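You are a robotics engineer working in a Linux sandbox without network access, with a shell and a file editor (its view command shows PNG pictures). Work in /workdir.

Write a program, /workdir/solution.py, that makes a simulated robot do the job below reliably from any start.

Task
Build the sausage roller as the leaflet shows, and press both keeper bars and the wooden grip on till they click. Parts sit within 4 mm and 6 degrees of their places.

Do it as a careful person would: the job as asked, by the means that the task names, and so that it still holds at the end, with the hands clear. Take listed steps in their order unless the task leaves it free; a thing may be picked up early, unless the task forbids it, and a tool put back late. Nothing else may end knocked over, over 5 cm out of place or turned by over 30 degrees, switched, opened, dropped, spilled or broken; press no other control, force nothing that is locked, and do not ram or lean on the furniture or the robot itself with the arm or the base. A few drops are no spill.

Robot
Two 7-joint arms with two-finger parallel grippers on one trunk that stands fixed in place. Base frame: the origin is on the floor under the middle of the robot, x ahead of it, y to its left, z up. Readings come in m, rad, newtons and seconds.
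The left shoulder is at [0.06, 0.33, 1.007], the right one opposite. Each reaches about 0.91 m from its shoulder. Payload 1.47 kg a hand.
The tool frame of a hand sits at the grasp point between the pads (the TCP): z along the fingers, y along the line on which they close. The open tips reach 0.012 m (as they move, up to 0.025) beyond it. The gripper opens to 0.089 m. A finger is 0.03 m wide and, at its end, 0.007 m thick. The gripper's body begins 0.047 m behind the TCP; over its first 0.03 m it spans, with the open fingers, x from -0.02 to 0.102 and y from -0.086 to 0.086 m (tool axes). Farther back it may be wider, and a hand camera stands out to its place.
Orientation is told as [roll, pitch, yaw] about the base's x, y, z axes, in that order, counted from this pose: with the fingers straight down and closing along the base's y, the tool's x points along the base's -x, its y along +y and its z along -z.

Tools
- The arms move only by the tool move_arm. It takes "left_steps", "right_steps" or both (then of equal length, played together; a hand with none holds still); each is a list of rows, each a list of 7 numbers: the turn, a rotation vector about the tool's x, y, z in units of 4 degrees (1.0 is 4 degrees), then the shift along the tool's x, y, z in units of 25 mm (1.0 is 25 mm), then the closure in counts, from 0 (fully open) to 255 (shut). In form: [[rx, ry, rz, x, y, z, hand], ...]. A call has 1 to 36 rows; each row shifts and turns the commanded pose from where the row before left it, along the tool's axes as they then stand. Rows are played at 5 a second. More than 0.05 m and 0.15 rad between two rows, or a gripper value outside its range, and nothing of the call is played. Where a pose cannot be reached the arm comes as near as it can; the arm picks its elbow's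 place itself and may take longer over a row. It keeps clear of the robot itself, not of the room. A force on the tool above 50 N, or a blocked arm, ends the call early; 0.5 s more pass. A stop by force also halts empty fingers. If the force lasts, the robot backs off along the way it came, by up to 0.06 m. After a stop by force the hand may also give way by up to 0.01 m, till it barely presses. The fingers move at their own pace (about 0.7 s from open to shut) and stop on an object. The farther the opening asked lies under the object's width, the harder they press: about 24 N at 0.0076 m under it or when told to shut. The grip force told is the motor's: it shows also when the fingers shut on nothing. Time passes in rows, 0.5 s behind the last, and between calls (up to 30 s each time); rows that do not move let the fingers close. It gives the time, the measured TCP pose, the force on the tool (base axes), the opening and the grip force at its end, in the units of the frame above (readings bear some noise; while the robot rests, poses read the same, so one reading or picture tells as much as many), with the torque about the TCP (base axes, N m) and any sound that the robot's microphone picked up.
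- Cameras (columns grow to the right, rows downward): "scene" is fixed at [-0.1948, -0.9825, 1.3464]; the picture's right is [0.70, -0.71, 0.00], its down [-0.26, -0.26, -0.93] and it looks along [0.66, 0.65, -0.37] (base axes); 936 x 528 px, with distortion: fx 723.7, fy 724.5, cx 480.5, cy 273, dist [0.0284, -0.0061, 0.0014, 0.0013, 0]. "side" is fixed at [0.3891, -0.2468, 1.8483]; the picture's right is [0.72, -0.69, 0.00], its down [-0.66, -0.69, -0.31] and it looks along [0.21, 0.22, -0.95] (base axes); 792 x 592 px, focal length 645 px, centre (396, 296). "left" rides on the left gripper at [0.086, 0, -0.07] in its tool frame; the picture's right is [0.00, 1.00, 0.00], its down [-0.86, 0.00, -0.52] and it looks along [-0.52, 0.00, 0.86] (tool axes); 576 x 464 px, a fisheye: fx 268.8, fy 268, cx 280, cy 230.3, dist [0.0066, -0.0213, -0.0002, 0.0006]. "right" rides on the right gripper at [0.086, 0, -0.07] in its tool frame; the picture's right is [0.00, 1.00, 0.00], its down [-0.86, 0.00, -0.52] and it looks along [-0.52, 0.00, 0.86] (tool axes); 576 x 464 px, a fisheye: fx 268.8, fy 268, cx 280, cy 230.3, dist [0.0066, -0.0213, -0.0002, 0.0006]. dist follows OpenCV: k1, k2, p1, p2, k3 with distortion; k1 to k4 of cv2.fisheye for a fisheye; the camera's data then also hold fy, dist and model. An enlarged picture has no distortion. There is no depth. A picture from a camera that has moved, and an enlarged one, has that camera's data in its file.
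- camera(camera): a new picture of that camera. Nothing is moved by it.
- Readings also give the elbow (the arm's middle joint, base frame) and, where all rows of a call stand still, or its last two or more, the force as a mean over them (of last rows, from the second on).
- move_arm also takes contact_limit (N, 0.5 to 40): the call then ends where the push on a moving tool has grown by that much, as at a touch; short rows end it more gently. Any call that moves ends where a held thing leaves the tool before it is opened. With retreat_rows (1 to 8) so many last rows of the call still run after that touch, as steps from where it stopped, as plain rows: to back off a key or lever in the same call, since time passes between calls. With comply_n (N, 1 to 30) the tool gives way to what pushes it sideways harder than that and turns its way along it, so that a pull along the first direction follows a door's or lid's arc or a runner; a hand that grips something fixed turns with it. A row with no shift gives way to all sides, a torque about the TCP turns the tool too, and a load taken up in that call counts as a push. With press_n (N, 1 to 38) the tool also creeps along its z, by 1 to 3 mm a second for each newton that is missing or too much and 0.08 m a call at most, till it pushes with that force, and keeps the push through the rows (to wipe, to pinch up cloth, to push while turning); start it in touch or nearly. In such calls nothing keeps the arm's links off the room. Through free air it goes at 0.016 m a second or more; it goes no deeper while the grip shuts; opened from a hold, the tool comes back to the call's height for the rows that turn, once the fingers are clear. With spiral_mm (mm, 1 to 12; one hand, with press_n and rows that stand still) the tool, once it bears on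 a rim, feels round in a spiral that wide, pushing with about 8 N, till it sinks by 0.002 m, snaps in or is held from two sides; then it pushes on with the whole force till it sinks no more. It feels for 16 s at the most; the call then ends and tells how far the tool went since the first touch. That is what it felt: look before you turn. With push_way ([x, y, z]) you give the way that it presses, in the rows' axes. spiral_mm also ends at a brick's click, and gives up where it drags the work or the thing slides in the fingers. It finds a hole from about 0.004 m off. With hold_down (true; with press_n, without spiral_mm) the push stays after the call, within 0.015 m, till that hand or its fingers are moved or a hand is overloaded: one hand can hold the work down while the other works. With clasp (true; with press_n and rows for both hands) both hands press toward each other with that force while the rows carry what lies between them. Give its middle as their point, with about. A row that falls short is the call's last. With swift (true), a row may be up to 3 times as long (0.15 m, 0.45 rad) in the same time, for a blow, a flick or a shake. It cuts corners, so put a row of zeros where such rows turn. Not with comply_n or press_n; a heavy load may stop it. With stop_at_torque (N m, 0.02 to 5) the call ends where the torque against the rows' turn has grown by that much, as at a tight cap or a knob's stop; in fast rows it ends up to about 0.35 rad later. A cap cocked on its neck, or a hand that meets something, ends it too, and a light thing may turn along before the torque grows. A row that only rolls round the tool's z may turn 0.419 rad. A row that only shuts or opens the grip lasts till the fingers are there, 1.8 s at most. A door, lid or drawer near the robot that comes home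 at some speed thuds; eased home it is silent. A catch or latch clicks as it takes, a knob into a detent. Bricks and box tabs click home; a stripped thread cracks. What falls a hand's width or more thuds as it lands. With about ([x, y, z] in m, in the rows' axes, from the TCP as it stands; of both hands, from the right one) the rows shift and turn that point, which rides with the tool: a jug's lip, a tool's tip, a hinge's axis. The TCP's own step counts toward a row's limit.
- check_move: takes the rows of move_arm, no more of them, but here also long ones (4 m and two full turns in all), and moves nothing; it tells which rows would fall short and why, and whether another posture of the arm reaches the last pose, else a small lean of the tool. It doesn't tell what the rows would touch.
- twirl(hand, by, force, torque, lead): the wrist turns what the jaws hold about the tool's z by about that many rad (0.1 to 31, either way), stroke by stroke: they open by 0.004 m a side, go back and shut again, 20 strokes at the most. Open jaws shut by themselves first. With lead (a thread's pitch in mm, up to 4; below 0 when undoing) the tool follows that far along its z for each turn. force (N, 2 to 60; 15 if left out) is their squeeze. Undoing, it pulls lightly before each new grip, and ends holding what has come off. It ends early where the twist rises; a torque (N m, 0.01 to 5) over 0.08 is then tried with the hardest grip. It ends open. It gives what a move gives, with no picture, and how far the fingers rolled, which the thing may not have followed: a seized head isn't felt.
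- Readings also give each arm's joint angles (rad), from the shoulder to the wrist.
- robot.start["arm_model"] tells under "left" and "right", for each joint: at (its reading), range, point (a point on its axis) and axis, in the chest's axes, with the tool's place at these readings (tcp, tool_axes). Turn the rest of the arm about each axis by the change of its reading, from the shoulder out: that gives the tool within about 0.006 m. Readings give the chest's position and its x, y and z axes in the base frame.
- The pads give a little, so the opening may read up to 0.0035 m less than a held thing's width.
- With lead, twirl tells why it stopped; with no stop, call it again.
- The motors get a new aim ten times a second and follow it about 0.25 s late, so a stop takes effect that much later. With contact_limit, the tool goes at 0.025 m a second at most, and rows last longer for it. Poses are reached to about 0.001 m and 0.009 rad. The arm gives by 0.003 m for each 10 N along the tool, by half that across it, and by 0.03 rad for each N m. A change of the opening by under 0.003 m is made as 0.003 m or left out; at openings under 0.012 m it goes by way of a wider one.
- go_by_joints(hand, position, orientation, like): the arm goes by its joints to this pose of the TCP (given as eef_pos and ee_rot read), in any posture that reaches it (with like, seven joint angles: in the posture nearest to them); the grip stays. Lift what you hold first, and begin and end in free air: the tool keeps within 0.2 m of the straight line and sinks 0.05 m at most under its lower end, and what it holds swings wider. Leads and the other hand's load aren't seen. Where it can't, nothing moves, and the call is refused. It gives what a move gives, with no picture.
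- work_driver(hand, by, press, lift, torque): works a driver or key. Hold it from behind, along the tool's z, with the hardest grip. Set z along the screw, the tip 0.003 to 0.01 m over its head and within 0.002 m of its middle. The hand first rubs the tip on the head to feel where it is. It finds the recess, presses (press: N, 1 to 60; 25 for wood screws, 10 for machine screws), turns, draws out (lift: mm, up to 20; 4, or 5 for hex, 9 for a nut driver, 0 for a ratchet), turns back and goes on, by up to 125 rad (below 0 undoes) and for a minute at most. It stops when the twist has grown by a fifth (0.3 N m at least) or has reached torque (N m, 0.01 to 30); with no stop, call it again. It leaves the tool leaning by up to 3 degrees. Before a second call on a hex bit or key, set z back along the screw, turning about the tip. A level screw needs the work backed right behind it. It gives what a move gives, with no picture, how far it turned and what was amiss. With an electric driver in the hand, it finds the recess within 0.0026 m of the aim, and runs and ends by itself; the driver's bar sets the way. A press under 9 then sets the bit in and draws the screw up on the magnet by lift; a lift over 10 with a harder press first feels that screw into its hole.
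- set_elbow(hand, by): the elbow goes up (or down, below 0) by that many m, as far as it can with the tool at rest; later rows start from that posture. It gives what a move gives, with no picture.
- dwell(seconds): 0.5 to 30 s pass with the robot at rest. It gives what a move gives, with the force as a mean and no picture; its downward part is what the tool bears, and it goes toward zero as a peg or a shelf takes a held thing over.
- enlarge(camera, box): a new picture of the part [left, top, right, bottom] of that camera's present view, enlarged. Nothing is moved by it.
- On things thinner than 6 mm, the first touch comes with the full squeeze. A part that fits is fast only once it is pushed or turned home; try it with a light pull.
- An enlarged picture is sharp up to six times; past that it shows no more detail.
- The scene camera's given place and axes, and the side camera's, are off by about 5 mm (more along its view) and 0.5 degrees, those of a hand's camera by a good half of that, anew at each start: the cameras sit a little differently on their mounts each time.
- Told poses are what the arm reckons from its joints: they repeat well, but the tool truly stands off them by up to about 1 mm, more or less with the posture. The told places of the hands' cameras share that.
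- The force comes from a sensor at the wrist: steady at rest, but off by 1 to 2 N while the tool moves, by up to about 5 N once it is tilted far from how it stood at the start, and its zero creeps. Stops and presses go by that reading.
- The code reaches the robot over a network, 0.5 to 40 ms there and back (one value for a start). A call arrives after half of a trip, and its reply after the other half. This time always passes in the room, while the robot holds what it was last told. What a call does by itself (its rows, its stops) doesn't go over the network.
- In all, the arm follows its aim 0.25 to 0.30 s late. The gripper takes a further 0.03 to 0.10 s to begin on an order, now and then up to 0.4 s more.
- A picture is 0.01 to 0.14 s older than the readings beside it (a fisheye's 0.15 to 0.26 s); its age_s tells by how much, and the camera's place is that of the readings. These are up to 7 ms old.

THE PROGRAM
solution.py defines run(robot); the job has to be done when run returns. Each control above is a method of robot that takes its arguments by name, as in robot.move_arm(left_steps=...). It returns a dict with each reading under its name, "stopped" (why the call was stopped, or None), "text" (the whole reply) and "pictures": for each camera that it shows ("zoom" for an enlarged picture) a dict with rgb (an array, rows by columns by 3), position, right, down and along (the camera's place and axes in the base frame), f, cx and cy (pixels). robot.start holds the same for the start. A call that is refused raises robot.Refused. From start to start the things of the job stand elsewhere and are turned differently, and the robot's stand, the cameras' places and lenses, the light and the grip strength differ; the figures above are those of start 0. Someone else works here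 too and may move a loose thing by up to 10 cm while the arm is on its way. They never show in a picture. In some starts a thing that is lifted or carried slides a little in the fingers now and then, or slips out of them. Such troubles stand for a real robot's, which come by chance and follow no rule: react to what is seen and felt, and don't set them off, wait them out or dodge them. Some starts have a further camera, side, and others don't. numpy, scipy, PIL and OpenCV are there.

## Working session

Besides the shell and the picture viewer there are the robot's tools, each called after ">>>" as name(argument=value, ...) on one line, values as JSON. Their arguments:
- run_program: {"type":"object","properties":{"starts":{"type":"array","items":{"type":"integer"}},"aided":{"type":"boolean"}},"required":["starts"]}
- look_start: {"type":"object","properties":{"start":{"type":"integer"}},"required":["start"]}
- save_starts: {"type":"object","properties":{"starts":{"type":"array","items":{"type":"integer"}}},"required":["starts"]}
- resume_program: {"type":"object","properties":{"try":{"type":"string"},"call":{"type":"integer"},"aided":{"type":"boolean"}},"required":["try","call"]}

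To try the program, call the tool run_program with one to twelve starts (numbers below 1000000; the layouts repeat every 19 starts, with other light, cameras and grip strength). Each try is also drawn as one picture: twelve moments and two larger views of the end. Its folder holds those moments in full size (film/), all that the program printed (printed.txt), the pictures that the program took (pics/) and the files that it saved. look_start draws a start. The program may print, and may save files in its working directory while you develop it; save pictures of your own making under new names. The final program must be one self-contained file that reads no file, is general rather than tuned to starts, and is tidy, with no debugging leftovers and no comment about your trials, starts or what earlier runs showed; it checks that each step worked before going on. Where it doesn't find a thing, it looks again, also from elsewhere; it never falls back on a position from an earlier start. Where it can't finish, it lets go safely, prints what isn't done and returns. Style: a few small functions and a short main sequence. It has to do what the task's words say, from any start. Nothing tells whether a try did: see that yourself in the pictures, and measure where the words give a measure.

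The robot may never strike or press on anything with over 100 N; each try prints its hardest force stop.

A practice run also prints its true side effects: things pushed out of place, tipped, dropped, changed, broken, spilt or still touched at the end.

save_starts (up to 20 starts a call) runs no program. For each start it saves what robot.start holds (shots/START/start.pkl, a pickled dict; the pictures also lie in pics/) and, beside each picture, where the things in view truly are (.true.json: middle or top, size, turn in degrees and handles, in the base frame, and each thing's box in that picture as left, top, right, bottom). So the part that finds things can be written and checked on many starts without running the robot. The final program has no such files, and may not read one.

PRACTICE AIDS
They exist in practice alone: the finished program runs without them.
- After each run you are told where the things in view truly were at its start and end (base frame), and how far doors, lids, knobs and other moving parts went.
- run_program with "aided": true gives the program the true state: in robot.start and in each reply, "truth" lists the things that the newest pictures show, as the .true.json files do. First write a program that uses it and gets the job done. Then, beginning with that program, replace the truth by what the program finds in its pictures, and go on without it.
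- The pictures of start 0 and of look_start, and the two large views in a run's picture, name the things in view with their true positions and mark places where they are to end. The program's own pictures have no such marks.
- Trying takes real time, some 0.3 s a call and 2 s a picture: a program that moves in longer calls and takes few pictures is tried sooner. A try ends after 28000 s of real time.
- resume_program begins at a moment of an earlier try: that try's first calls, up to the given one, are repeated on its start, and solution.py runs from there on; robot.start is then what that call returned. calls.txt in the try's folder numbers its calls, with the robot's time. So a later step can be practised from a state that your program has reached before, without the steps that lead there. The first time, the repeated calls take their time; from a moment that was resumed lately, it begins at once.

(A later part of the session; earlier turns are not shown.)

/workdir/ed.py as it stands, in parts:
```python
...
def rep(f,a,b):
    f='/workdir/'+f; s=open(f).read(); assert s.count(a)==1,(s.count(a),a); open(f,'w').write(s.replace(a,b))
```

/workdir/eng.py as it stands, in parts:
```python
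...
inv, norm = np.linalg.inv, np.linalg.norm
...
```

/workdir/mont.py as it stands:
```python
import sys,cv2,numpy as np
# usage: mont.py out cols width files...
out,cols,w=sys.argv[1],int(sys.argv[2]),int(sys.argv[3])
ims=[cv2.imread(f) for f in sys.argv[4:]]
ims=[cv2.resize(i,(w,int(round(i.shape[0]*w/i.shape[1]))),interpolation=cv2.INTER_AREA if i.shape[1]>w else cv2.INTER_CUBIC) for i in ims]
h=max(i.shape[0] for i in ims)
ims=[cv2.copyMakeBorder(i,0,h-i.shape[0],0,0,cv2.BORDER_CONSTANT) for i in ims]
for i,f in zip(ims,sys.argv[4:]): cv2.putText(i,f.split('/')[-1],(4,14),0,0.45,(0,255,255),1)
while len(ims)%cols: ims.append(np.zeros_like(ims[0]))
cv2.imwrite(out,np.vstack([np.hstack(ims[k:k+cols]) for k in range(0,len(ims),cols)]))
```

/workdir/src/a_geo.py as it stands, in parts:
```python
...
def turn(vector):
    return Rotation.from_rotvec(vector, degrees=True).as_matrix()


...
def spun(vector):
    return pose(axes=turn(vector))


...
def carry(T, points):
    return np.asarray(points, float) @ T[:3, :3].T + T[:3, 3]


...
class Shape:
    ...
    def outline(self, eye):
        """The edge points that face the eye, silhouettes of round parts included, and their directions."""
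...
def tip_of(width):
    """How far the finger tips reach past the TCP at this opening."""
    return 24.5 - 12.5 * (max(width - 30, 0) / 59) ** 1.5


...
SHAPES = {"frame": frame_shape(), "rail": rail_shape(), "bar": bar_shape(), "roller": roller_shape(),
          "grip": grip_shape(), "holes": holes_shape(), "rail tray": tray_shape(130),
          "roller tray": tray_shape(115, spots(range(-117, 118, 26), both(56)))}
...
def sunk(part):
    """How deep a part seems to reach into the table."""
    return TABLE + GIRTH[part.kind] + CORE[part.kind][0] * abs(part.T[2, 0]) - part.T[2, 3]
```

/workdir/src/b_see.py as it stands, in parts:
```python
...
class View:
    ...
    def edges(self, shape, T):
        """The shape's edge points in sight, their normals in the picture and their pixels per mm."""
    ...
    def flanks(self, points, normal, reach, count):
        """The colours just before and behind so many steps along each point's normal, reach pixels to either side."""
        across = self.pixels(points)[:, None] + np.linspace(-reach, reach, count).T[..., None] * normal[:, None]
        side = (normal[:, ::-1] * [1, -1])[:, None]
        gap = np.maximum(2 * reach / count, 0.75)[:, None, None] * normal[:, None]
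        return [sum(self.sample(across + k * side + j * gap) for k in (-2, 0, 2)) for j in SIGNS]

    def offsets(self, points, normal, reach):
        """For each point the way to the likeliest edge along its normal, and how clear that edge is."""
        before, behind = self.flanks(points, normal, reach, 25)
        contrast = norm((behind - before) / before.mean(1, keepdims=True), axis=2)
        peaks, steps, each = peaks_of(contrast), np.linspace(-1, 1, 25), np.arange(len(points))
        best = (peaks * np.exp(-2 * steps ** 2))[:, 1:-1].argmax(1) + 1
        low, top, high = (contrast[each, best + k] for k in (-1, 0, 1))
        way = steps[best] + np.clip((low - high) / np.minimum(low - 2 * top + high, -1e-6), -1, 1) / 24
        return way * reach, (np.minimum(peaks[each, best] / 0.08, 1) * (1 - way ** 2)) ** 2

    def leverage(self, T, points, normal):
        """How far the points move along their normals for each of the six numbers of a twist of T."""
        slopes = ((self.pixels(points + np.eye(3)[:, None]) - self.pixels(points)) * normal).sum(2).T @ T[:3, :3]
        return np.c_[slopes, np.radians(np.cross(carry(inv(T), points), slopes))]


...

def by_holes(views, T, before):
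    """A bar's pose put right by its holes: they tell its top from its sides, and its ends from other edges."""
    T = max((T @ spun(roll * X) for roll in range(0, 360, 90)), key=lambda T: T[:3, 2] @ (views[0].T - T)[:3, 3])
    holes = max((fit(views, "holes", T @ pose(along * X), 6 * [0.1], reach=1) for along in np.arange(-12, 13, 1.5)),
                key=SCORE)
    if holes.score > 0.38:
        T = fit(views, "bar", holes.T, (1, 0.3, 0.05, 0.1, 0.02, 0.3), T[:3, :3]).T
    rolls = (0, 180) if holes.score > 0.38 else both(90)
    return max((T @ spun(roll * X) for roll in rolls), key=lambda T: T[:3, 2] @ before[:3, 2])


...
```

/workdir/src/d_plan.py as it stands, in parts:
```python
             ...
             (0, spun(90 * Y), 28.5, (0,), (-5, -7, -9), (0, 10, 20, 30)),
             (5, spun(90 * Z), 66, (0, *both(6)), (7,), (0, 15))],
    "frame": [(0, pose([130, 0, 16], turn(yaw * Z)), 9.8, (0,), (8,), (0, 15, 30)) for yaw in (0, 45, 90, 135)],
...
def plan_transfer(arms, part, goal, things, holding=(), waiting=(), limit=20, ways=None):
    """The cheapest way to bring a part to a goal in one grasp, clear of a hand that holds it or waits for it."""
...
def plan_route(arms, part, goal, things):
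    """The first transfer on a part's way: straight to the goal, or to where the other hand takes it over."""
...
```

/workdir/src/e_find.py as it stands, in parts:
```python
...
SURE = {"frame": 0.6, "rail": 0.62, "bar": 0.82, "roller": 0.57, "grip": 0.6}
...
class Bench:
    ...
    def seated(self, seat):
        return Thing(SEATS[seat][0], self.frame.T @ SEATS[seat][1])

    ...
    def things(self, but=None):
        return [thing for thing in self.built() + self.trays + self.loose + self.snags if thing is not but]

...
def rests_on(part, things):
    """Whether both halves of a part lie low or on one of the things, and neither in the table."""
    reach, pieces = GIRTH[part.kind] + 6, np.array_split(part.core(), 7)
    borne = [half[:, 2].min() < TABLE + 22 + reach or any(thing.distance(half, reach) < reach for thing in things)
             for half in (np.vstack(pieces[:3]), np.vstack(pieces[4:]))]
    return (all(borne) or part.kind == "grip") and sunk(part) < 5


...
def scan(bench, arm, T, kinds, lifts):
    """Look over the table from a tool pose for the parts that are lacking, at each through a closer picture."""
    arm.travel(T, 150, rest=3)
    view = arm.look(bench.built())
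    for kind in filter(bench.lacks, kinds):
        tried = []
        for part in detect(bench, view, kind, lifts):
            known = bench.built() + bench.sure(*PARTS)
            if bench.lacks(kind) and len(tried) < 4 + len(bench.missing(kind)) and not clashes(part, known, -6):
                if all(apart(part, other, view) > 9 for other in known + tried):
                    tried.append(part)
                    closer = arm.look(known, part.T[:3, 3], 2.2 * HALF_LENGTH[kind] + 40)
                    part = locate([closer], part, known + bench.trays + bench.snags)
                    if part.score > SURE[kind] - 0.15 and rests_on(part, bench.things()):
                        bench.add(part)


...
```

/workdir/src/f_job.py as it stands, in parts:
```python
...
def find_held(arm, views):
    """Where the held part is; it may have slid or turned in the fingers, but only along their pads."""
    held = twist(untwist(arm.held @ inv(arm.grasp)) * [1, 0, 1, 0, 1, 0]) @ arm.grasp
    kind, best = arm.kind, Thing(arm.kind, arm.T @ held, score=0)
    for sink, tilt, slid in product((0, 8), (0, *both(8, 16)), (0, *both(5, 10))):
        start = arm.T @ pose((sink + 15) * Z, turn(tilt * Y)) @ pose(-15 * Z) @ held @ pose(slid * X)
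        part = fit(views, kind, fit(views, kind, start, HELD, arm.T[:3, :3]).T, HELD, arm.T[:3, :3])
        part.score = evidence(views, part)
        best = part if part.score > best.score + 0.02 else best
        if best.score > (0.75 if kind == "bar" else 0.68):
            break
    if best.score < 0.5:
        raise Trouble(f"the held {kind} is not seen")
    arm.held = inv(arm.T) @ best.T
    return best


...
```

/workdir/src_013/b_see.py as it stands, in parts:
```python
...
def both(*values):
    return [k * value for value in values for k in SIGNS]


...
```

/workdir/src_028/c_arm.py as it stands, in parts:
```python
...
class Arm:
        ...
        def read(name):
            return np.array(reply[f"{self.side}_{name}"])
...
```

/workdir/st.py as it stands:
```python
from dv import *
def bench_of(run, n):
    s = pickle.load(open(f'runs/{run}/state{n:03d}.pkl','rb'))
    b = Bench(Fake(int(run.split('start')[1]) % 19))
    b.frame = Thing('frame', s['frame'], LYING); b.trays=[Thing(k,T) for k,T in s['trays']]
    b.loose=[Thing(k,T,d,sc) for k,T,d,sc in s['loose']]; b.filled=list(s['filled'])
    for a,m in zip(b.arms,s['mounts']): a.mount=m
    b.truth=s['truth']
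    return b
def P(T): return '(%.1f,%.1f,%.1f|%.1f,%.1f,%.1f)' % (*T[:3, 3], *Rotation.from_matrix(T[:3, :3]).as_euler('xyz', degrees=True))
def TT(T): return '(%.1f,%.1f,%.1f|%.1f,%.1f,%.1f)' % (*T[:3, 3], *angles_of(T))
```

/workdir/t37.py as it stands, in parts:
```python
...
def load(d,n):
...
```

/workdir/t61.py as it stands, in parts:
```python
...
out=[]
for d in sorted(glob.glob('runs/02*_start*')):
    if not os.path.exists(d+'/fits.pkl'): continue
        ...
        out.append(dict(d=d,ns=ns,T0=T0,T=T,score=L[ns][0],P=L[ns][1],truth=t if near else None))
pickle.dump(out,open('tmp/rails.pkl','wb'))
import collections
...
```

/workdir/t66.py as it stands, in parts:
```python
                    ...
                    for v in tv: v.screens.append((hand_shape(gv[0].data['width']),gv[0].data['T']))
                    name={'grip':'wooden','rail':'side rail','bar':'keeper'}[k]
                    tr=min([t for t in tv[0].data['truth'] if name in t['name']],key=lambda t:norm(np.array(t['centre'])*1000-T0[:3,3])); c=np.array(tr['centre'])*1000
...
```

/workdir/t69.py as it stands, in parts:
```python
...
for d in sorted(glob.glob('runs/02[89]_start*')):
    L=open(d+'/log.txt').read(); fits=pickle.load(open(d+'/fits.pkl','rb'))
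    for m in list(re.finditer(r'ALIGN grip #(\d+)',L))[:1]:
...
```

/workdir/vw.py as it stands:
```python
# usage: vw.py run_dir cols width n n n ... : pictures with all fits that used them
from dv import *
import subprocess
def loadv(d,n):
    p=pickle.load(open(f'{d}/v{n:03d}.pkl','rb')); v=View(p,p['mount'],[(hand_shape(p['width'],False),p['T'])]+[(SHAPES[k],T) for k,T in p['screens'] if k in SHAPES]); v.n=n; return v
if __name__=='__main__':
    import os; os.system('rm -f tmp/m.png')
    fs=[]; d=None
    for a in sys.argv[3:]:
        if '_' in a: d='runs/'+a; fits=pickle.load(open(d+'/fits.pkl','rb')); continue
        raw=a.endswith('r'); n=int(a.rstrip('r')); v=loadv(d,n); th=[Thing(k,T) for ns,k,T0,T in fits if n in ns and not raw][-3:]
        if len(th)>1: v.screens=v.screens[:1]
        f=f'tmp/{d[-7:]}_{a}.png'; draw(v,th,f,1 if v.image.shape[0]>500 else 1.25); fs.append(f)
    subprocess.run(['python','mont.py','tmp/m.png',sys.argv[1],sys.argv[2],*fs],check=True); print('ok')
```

View /workdir/tmp/m.png

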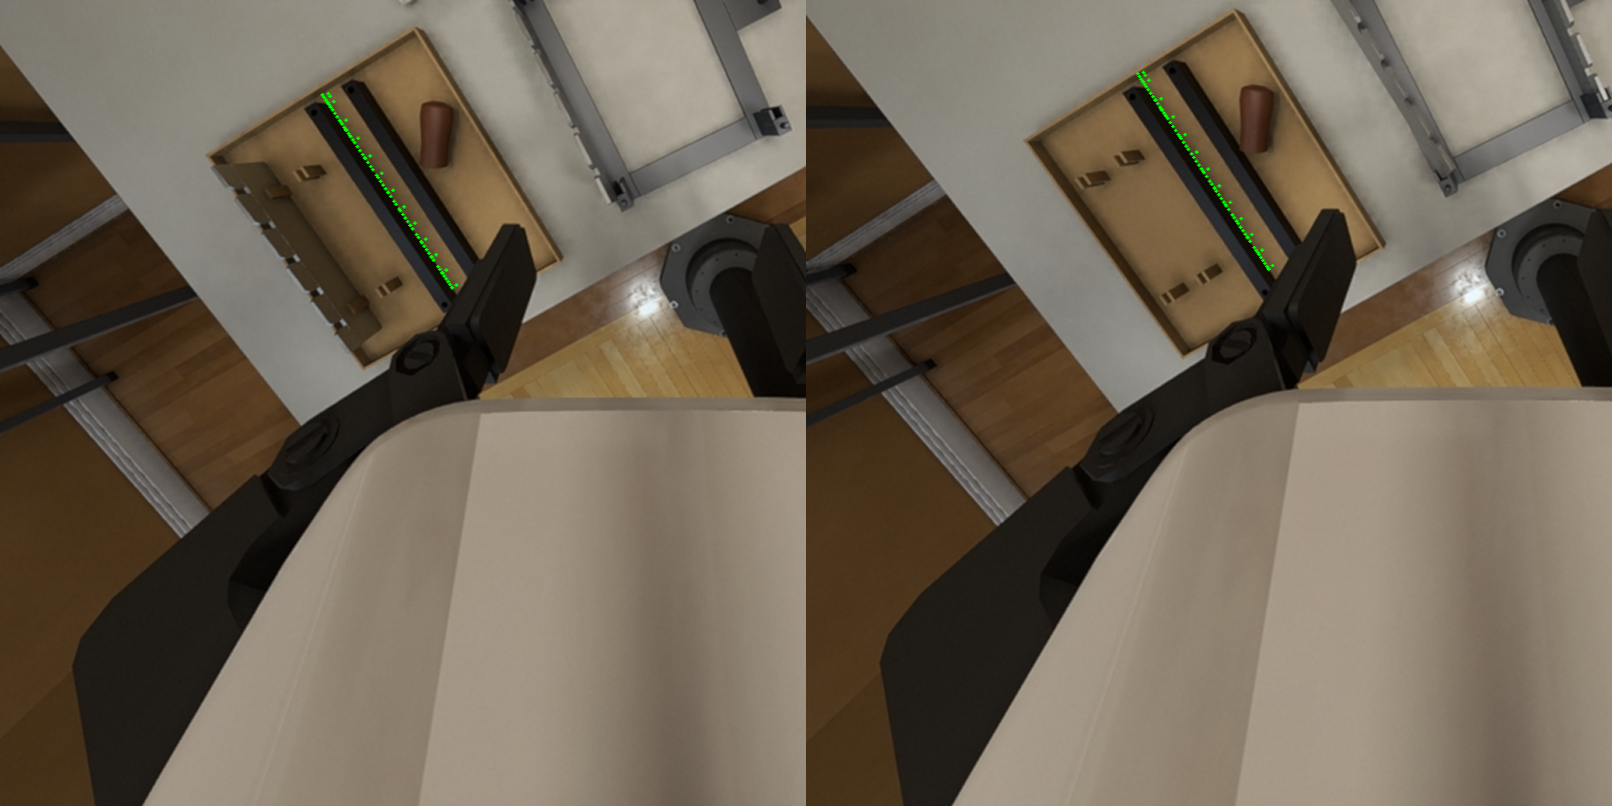

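```bash
cd /workdir; export OMP_NUM_THREADS=1; sed -i "s/runs\/02\*_start/runs\/02[1-9]_start/" t61.py; python t61.py | head -1; cat > t71.py <<'EOF'
from vw import *
R=pickle.load(open('tmp/rails.pkl','rb'))
tr,fa=[],[]
for o in R:
    if not o['truth'] and o['score']<0.6: continue
    n=0
    for k in o['ns']:
        v=loadv(o['d'],k); pts,nrm,sc=v.edges(SHAPES['rail'],o['T'])
        if len(pts): n+=(abs(v.leverage(o['T'],pts,nrm)[:,0])>0.5*sc).sum()
    (tr if o['truth'] else fa).append((n,o['score'],o['d'][5:],o['ns'][0],np.round(o['T'][:3,3]).tolist(),round(np.degrees(np.arccos(o['T'][2,2])))))
print('true',sorted(t[0] for t in tr)[:25])
for f in sorted(fa): print(*f)
EOF
python t71.py
```

```text
823 Counter({(None, 1): 553, ('up', 1): 106, ('up', 3): 88, ('flat', 1): 41, ('flat', 3): 10, ('lean', 3): 9, ('lean', 1): 9, (None, 3): 5, ('lean', 6): 2})
true [np.int64(33), np.int64(51), np.int64(52), np.int64(52), np.int64(52), np.int64(52), np.int64(52), np.int64(52), np.int64(52), np.int64(52), np.int64(52), np.int64(52), np.int64(52), np.int64(52), np.int64(52), np.int64(52), np.int64(52), np.int64(57), np.int64(65), np.int64(68), np.int64(68), np.int64(68), np.int64(68), np.int64(68), np.int64(68)]
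0 0.79 029_start61 390 [646.0, -131.0, 800.0] 141
0 0.82 028_start61 943 [466.0, -160.0, 803.0] 152
0 0.83 028_start61 828 [487.0, 138.0, 760.0] 152
0 0.84 029_start61 145 [647.0, 239.0, 799.0] 137
0 0.85 029_start71 268 [838.0, -216.0, 757.0] 143
0 0.87 028_start61 802 [656.0, 241.0, 794.0] 137
0 0.9 029_start61 330 [672.0, 265.0, 767.0] 140
0 0.92 029_start61 147 [665.0, 263.0, 771.0] 140
0 0.92 029_start61 382 [658.0, 251.0, 797.0] 135
0 0.94 029_start61 329 [654.0, 250.0, 785.0] 137
4 0.89 029_start71 151 [842.0, -208.0, 757.0] 144
4 0.9 028_start61 884 [674.0, 236.0, 814.0] 137
4 0.95 021_start10 201 [912.0, -142.0, 707.0] 140
24 0.61 029_start61 265 [606.0, 577.0, 847.0] 86
40 0.79 028_start61 613 [620.0, -105.0, 764.0] 0
46 0.75 028_start61 536 [666.0, 249.0, 767.0] 48
48 0.77 028_start61 747 [670.0, 246.0, 772.0] 50
52 0.61 028_start61 803 [689.0, 91.0, 744.0] 100
52 0.62 028_start61 876 [688.0, 92.0, 744.0] 101
52 0.62 028_start61 942 [688.0, 92.0, 743.0] 100
52 0.63 028_start61 937 [689.0, 92.0, 743.0] 100
52 0.63 028_start61 999 [689.0, 92.0, 742.0] 100
52 0.63 028_start61 1005 [689.0, 92.0, 744.0] 101
52 0.64 028_start61 741 [689.0, 92.0, 743.0] 101
52 0.64 028_start61 745 [689.0, 92.0, 743.0] 101
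52 0.66 021_start10 214 [674.0, 208.0, 755.0] 55
57 0.74 029_start61 326 [637.0, 243.0, 793.0] 43
58 0.67 028_start61 533 [642.0, 248.0, 785.0] 44
61 0.73 028_start61 610 [700.0, -110.0, 765.0] 1
61 0.8 028_start61 885 [667.0, 174.0, 858.0] 48
62 0.75 028_start61 1007 [667.0, 196.0, 831.0] 45
68 0.6 021_start32 341 [686.0, -166.0, 795.0] 40
68 0.69 021_start10 341 [774.0, 555.0, 725.0] 32
68 0.71 021_start10 123 [781.0, 560.0, 715.0] 30
68 0.71 021_start10 508 [765.0, 565.0, 707.0] 30
87 0.68 029_start61 233 [659.0, -152.0, 819.0] 105
87 0.69 028_start61 810 [659.0, -153.0, 820.0] 107
89 0.75 029_start61 404 [675.0, 35.0, 796.0] 93
90 0.65 028_start61 596 [656.0, -136.0, 796.0] 86
91 0.68 021_start10 210 [689.0, 216.0, 773.0] 60
91 0.75 029_start61 224 [637.0, 248.0, 807.0] 77
97 0.68 021_start10 305 [686.0, 218.0, 762.0] 60
116 0.71 021_start31 158 [724.0, 212.0, 732.0] 66
116 0.71 029_start71 232 [549.0, -202.0, 754.0] 50
118 0.6 021_start32 339 [525.0, -173.0, 754.0] 50
```

```bash
cd /workdir; export OMP_NUM_THREADS=1; cat > t72.py <<'EOF'
from vw import *
R=pickle.load(open('tmp/rails.pkl','rb'))
def ev(views,T,th,pure):
    clear, across = [0], [False]; shape=SHAPES['rail']
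    for view in views:
        points, normal, scale = view.edges(shape, T)
        if len(points):
            reach=np.maximum(0.7 * scale, 2)
            c=view.offsets(points, normal, reach)[1]
            if pure:
                def con(nrm):
                    a,b=view.flanks(points,nrm,reach,25); return norm((b-a)/a.mean(1,keepdims=True),axis=2).max(1)
                n1=con(normal); t=normal[:,::-1]*[1,-1]
                d=np.maximum(con((normal+t)/2**.5),con((normal-t)/2**.5))
                c=c*(n1>pure*d)
            clear += [*c]
            across += [*(abs(view.leverage(T, points, normal)[:, 0]) > th * scale)]
    shares = (np.bincount(across, clear, 2) + np.mean(clear)) / (np.bincount(across, minlength=2) + 1)
    whole = len(shape.outline(carry(inv(T), views[0].T[:3, 3]))[0])
    return np.sqrt(shares.prod()) * min(len(clear) / whole + 0.45, 1), sum(across)
tr,fa=[],[]
for o in R:
    if not o['truth'] and o['score']<0.6: continue
    vs=[loadv(o['d'],k) for k in o['ns']]
    r=[x for th,pure in ((.5,0),(.75,0),(.88,0),(.5,1)) for x in ev(vs,o['T'],th,pure)]
    (tr if o['truth'] else fa).append([o['truth']['tilt'] if o['truth'] else -1,*r])
tr=np.array(tr); fa=np.array(fa)
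print('true up pct',*np.percentile(tr[tr[:,0]<5],[0,2,10,50],axis=0),sep='\n'); print('true other pct',*np.percentile(tr[tr[:,0]>=5],[0,5,15,50],axis=0),sep='\n'); print(fa[fa[:,2]>10][:,1:])
EOF
python t72.py
```

```text
true up pct
[ 0.    0.3  57.    0.28 56.    0.17 37.    0.17 57.  ]
[ 0.    0.69 68.    0.68 68.    0.68 52.    0.41 68.  ]
[ 0.    0.82 68.    0.82 68.    0.82 64.    0.59 68.  ]
[ 0.    0.87 96.    0.87 90.    0.87 68.    0.69 96.  ]
true other pct
[27.    0.57 33.    0.57 33.    0.57 33.    0.34 33.  ]
[45.    0.66 52.    0.64 48.5   0.64 39.    0.52 52.  ]
[82.    0.67 52.    0.67 52.    0.66 50.    0.57 52.  ]
[90.    0.72 89.    0.72 69.    0.72 64.    0.63 89.  ]
[[  0.71  68.     0.71  68.     0.71  68.     0.07  68.  ]
 [  0.68  91.     0.68  81.     0.66  44.     0.05  91.  ]
 [  0.66  52.     0.66  52.     0.65  48.     0.25  52.  ]
 [  0.68  97.     0.68  81.     0.65  32.     0.05  97.  ]
 [  0.69  68.     0.69  68.     0.68  60.     0.07  68.  ]
 [  0.71  68.     0.71  68.     0.71  68.     0.08  68.  ]
 [  0.71 116.     0.69  44.     0.71   0.     0.05 116.  ]
 [  0.6  118.     0.59 106.     0.56  66.     0.06 118.  ]
 [  0.6   68.     0.58  64.     0.36  28.     0.07  68.  ]
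 [  0.67  58.     0.67  58.     0.67  58.     0.09  58.  ]
 [  0.75  46.     0.75  46.     0.75  46.     0.15  46.  ]
 [  0.65  90.     0.65  90.     0.63  82.     0.42  90.  ]
 [  0.73  61.     0.74  56.     0.74  56.     0.62  61.  ]
 [  0.79  40.     0.79  40.     0.79  40.     0.68  40.  ]
 [  0.64  52.     0.64  52.     0.64  52.     0.6   52.  ]
 [  0.64  52.     0.64  52.     0.64  52.     0.61  52.  ]
 [  0.77  48.     0.77  48.     0.77  48.     0.19  48.  ]
 [  0.61  52.     0.61  52.     0.61  52.     0.6   52.  ]
 [  0.69  87.     0.67  69.     0.64  38.     0.56  87.  ]
 [  0.62  52.     0.62  52.     0.62  52.     0.6   52.  ]
 [  0.8   61.     0.58  15.     0.85   0.     0.25  61.  ]
 [  0.63  52.     0.63  52.     0.63  52.     0.59  52.  ]
 [  0.62  52.     0.62  52.     0.62  52.     0.59  52.  ]
 [  0.63  52.     0.63  52.     0.63  52.     0.6   52.  ]
 [  0.63  52.     0.63  52.     0.63  52.     0.59  52.  ]
 [  0.75  62.     0.64  36.     0.4   12.     0.15  62.  ]
 [  0.75  91.     0.75  87.     0.76  47.     0.05  91.  ]
 [  0.68  87.     0.67  70.     0.66  38.     0.53  87.  ]
 [  0.61  24.     0.69   0.     0.69   0.     0.58  24.  ]
 [  0.74  57.     0.74  57.     0.66  41.     0.1   57.  ]
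 [  0.75  89.     0.75  89.     0.75  89.     0.45  89.  ]
 [  0.71 116.     0.71  96.     0.68  48.     0.16 116.  ]]
```

```bash
cd /workdir; export OMP_NUM_THREADS=1; cat > t73.py <<'EOF'
from vw import *
import re,os
NAME={'rail':'side rail','roller':'steel','bar':'keeper','grip':'wooden'}
def crisp(views,kind,T):
    s=n=0
    for view in views:
        points, normal, scale = view.edges(SHAPES[kind], T)
        if len(points):
            reach=np.maximum(0.7 * scale, 2); c=view.offsets(points, normal, reach)[1]
            def con(nrm):
                a,b=view.flanks(points,nrm,reach,25); return norm((b-a)/a.mean(1,keepdims=True),axis=2).max(1)
            t=normal[:,::-1]*[1,-1]
            pure=con(normal)>np.maximum(con((normal+t)/2**.5),con((normal-t)/2**.5))
            ac=abs(view.leverage(T, points, normal)[:, 0]) > 0.5 * scale
            s+=(c*pure*ac).sum(); n+=ac.sum()
    return s/(n+5)
res={k:([],[]) for k in NAME}; rng=np.random.default_rng(0)
for d in sorted(glob.glob('runs/02[1-9]_start*')):
    if not os.path.exists(d+'/fits.pkl'): continue
    log=open(d+'/log.txt').read(); fits=pickle.load(open(d+'/fits.pkl','rb')); L={}
    for m in re.finditer(r'locate (\[[^\]]*\]) (\w+) \S+ from \S+ (\S+) (P?)',log): L[tuple(eval(m[1])),m[2]]=(float(m[3]),m[4])
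    last={(tuple(ns),k):T for ns,k,T0,T in fits if (tuple(ns),k) in L}
    for (ns,k),T in last.items():
        sc,Pp=L[ns,k]
        if k not in NAME or sc<SURE[k]-0.05 or (not Pp and k!='rail' and rng.random()>0.15): continue
        vs=[loadv(d,n) for n in ns]
        true=any(NAME[k] in t['name'] and norm(np.array(t['centre'])*1000-T[:3,3])<22 for t in vs[0].data['truth'] or [])
        res[k][not true].append(crisp(vs,k,T))
for k,(t,f) in res.items():
    print(k,'true',len(t),np.sort(t)[:10],np.percentile(t,[10,50])); print('   false',len(f),np.sort(f))
EOF
time python t73.py
```

```text
rail true 264 [0.08 0.1  0.16 0.17 0.22 0.26 0.31 0.31 0.32 0.32] [0.38 0.57]
   false 55 [0.   0.   0.   0.   0.   0.   0.   0.   0.   0.   0.   0.   0.   0.   0.   0.   0.   0.   0.   0.   0.   0.   0.   0.   0.   0.   0.   0.   0.01 0.01 0.01 0.01 0.03
 0.03 0.06 0.08 0.16 0.24 0.27 0.4  0.4  0.43 0.43 0.43 0.43 0.44 0.44 0.44 0.44 0.45 0.45 0.45 0.45 0.57 0.65]
roller true 229 [0.1  0.14 0.15 0.15 0.18 0.22 0.27 0.28 0.28 0.32] [0.39 0.47]
   false 70 [0.   0.   0.   0.   0.   0.   0.01 0.01 0.02 0.02 0.02 0.03 0.03 0.03 0.03 0.03 0.04 0.05 0.05 0.05 0.06 0.06 0.07 0.07 0.07 0.08 0.09 0.09 0.09 0.09 0.1  0.11 0.11
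 0.13 0.13 0.13 0.14 0.14 0.14 0.14 0.15 0.15 0.16 0.16 0.16 0.16 0.17 0.17 0.17 0.17 0.18 0.18 0.18 0.19 0.19 0.2  0.2  0.2  0.21 0.22 0.23 0.24 0.24 0.24 0.28 0.28
 0.34 0.36 0.4  0.43]
bar true 211 [0.   0.   0.   0.   0.   0.   0.   0.   0.   0.01] [0.02 0.38]
   false 30 [0.   0.   0.   0.   0.   0.   0.   0.   0.   0.   0.01 0.01 0.01 0.02 0.03 0.03 0.04 0.05 0.05 0.05 0.08 0.09 0.09 0.12 0.23 0.26 0.32 0.32 0.33 0.56]
grip true 100 [0.   0.   0.   0.38 0.42 0.43 0.46 0.47 0.47 0.48] [0.49 0.59]
   false 16 [0.   0.   0.   0.   0.14 0.15 0.25 0.3  0.32 0.32 0.35 0.39 0.39 0.48 0.55 0.58]
real	0m26.727s
user	0m16.004s
sys	0m2.547s
```

```bash
cd /workdir; export OMP_NUM_THREADS=1; cat > p.py <<'EOF'
from ed import *
rep('src/b_see.py','''    def offsets(self, points, normal, reach):
        """For each point the way to the likeliest edge along its normal, and how clear that edge is."""
        before, behind = self.flanks(points, normal, reach, 25)
        contrast = norm((behind - before) / before.mean(1, keepdims=True), axis=2)
''','''    def contrast(self, points, normal, reach):
        before, behind = self.flanks(points, normal, reach, 25)
        return norm((behind - before) / before.mean(1, keepdims=True), axis=2)

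    def offsets(self, points, normal, reach):
        """For each point the way to the likeliest edge along its normal, and how clear that edge is."""
        contrast = self.contrast(points, normal, reach)
''')
rep('src/b_see.py','''def by_holes(views''','''def shows_cross_edges(view, part):
    """Whether a rail's notches or a roller's ends show as edges that run the right way, as no stray long edge does."""
    points, normal, scale = view.edges(part.shape, part.T)
    if part.kind not in ("rail", "roller") or not len(points):
        return len(points) > 0
    reach, across = np.maximum(0.7 * scale, 2), abs(view.leverage(part.T, points, normal)[:, 0]) > 0.5 * scale
    contrasts = [view.contrast(points, normal @ turn(angle * Z)[:2, :2], reach).max(1) for angle in (0, -45, 45)]
    clear = view.offsets(points, normal, reach)[1] * (np.argmax(contrasts, axis=0) == 0)
    return clear[across].sum() > 0.09 * (across.sum() + 5)


def by_holes(views''')
rep('src/e_find.py','''                    if part.score > SURE[kind] - 0.15 and rests_on(part, bench.things()):
''','''                    likely = part.score > SURE[kind] - 0.15 and shows_cross_edges(closer, part)
                    if likely and rests_on(part, bench.things()):
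''')
rep('src/e_find.py','return (all(borne) or part.kind == "grip") and sunk(part) < 5','return (any if part.kind == "grip" else all)(borne) and sunk(part) < 5')
rep('src/e_find.py','"""Whether both halves of a part lie low or on one of the things, and neither in the table."""','"""Whether both halves of a part, or one of the grip, lie low or on one of the things, and none in the table."""')
rep('src/f_job.py','if best.score > (0.75 if kind == "bar" else 0.68):','if best.score > {"bar": 0.75, "grip": 0.8}.get(kind, 0.68):')
rep('src/d_plan.py','''             (5, spun(90 * Z), 66, (0, *both(6)), (7,), (0, 15))],''','''             (5, spun(90 * Z), 66, (0, *both(6)), (7,), (0, 15)),
             (9, spun(90 * Z), 66, (0,), (1.5, 0, -1.5), (0,))],''')
EOF
python p.py; awk 'length>120' src/*.py; cat > t74.py <<'EOF'
from st import *
for n in (782,809,833,879,882,949,952):
    b=bench_of('029_start71',n); p=[p for p in b.loose if p.kind=='grip'][0]
    t=time.time(); s=plan_transfer(b.arms,p,p.T,b.things(p)); r=plan_route(b.arms,p,b.seated(9).T,b.things(p))
    print(n,P(p.T),rests_on(p,b.things(p)),s and (round(s.cost,1),s.arm.side,TT(s.take),s.opening),r and r.cost,'%.0fs'%(time.time()-t))
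EOF
python t74.py
```

```text
782 (684.9,55.0,789.1|-38.4,-11.9,-89.7) True None None 18s
809 (684.7,54.2,789.7|-8.3,-10.8,-89.5) True None None 17s
833 (684.6,54.0,789.3|-7.1,-11.0,-89.1) True None None 18s
879 (686.7,53.0,790.2|24.6,-10.2,-87.4) True (np.float64(19.1), 'left', '(685.3,56.2,808.4|-11.2,-24.2,7.2)', 71.0) None 124s
882 (683.8,55.0,789.9|49.4,-3.1,-81.0) True (np.float64(15.2), 'left', '(682.1,55.9,809.8|3.1,4.4,-170.7)', 82) None 118s
949 (685.0,53.3,790.1|-102.0,-8.6,-88.2) True None None 16s
952 (684.7,54.9,789.2|-152.3,-4.5,-82.0) True (np.float64(18.5), 'left', '(687.1,56.8,809.0|-4.6,7.3,7.4)', 71.0) None 31s
```

```bash
cd /workdir; export OMP_NUM_THREADS=1; sed -i 's/(9, spun(90 \* Z), 66, (0,), (1.5, 0, -1.5), (0,))/(8, spun(90 * Z), 66, (0,), (0, -2, -4, -5.5), (0,))/' src/d_plan.py; cat > t74.py <<'EOF'
from st import *
for n in (782,809,833,879,882,949,952):
    b=bench_of('029_start71',n); p=[p for p in b.loose if p.kind=='grip'][0]
    t=time.time(); s=plan_transfer(b.arms,p,p.T,b.things(p),limit=30)
    print(n,P(p.T),s and (round(s.cost,1),s.arm.side,TT(s.take),s.opening,carry(inv(p.T)@s.take,[[0,0,tip_of(s.width)]])),'%.0fs'%(time.time()-t))
EOF
python t74.py
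```

```text
782 (684.9,55.0,789.1|-38.4,-11.9,-89.7) None 8s
809 (684.7,54.2,789.7|-8.3,-10.8,-89.5) (np.float64(20.3), 'left', '(684.0,58.7,813.3|10.8,1.7,-179.2)', 71.0, array([[ 0.  , -0.96,  5.42]])) 8s
833 (684.6,54.0,789.3|-7.1,-11.0,-89.1) None 8s
879 (686.7,53.0,790.2|24.6,-10.2,-87.4) (np.float64(18.2), 'left', '(686.7,57.3,813.8|10.2,-0.4,-177.5)', 76, array([[-0.  ,  2.32,  4.98]])) 8s
882 (683.8,55.0,789.9|49.4,-3.1,-81.0) (np.float64(11.6), 'left', '(682.1,55.9,810.3|3.1,4.4,-170.7)', 82, array([[0.  , 1.41, 1.41]])) 7s
949 (685.0,53.3,790.1|-102.0,-8.6,-88.2) (np.float64(16.6), 'left', '(683.7,56.8,813.8|8.7,3.0,-177.8)', 82, array([[ 0.  , -5.31, -1.42]])) 8s
952 (684.7,54.9,789.2|-152.3,-4.5,-82.0) (np.float64(12.9), 'left', '(683.5,56.5,811.6|4.5,2.7,-171.8)', 82, array([[ 0.  , -1.69, -3.63]])) 8s
```

```bash
cd /workdir && ls && wc -l src/*.py && awk 'length>120' src/*.py | head; cat build.sh
```

```text
__pycache__
arm.py
build.sh
dev_drop.py
dev_flip.py
dev_grip.py
dev_press.py
dev_probe.py
devtail.py
dv.py
ed.py
eng.py
g_frame.py
g_parts.py
geo.py
ls.py
mont.py
p.py
pics
raw.py
runs
shots
sm.py
solution.py
src
src_013
src_019
src_020
src_021
src_024
src_028
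st.py
start0
t1.py
t10.py
t11.py
t12.py
t13.py
t14.py
t15.py
t16.py
t17.py
t18.py
t19.py
t2.py
t20.py
t21.py
t22.py
t23.py
t24.py
t25.py
t26.py
t27.py
t28.py
t29.py
t3.py
t30.py
t31.py
t32.py
t33.py
t34.py
t35.py
t36.py
t37.py
t38.py
t39.py
t4.py
t40.py
t41.py
t42.py
t43.py
t44.py
t45.py
t46.py
t47.py
t48.py
t49.py
t5.py
t50.py
t51.py
t52.py
t53.py
t54.py
t55.py
t56.py
t57.py
t58.py
t59.py
t6.py
t60.py
t61.py
t62.py
t63.py
t64.py
t65.py
t66.py
t67.py
t68.py
t69.py
t7.py
t70.py
t71.py
t72.py
t73.py
t74.py
t8.py
t9.py
tmp
tr.sh
tt.py
vw.py
x1.py
x2.py
xlib.py
  330 src/a_geo.py
  301 src/b_see.py
  167 src/c_arm.py
  139 src/d_plan.py
  191 src/e_find.py
  407 src/f_job.py
 1535 total
#!/bin/bash
cd /workdir; cat src/*.py > solution.py
[ "$1" = final ] || cat devtail.py $2 >> solution.py
python -m py_compile solution.py && wc -l solution.py
```

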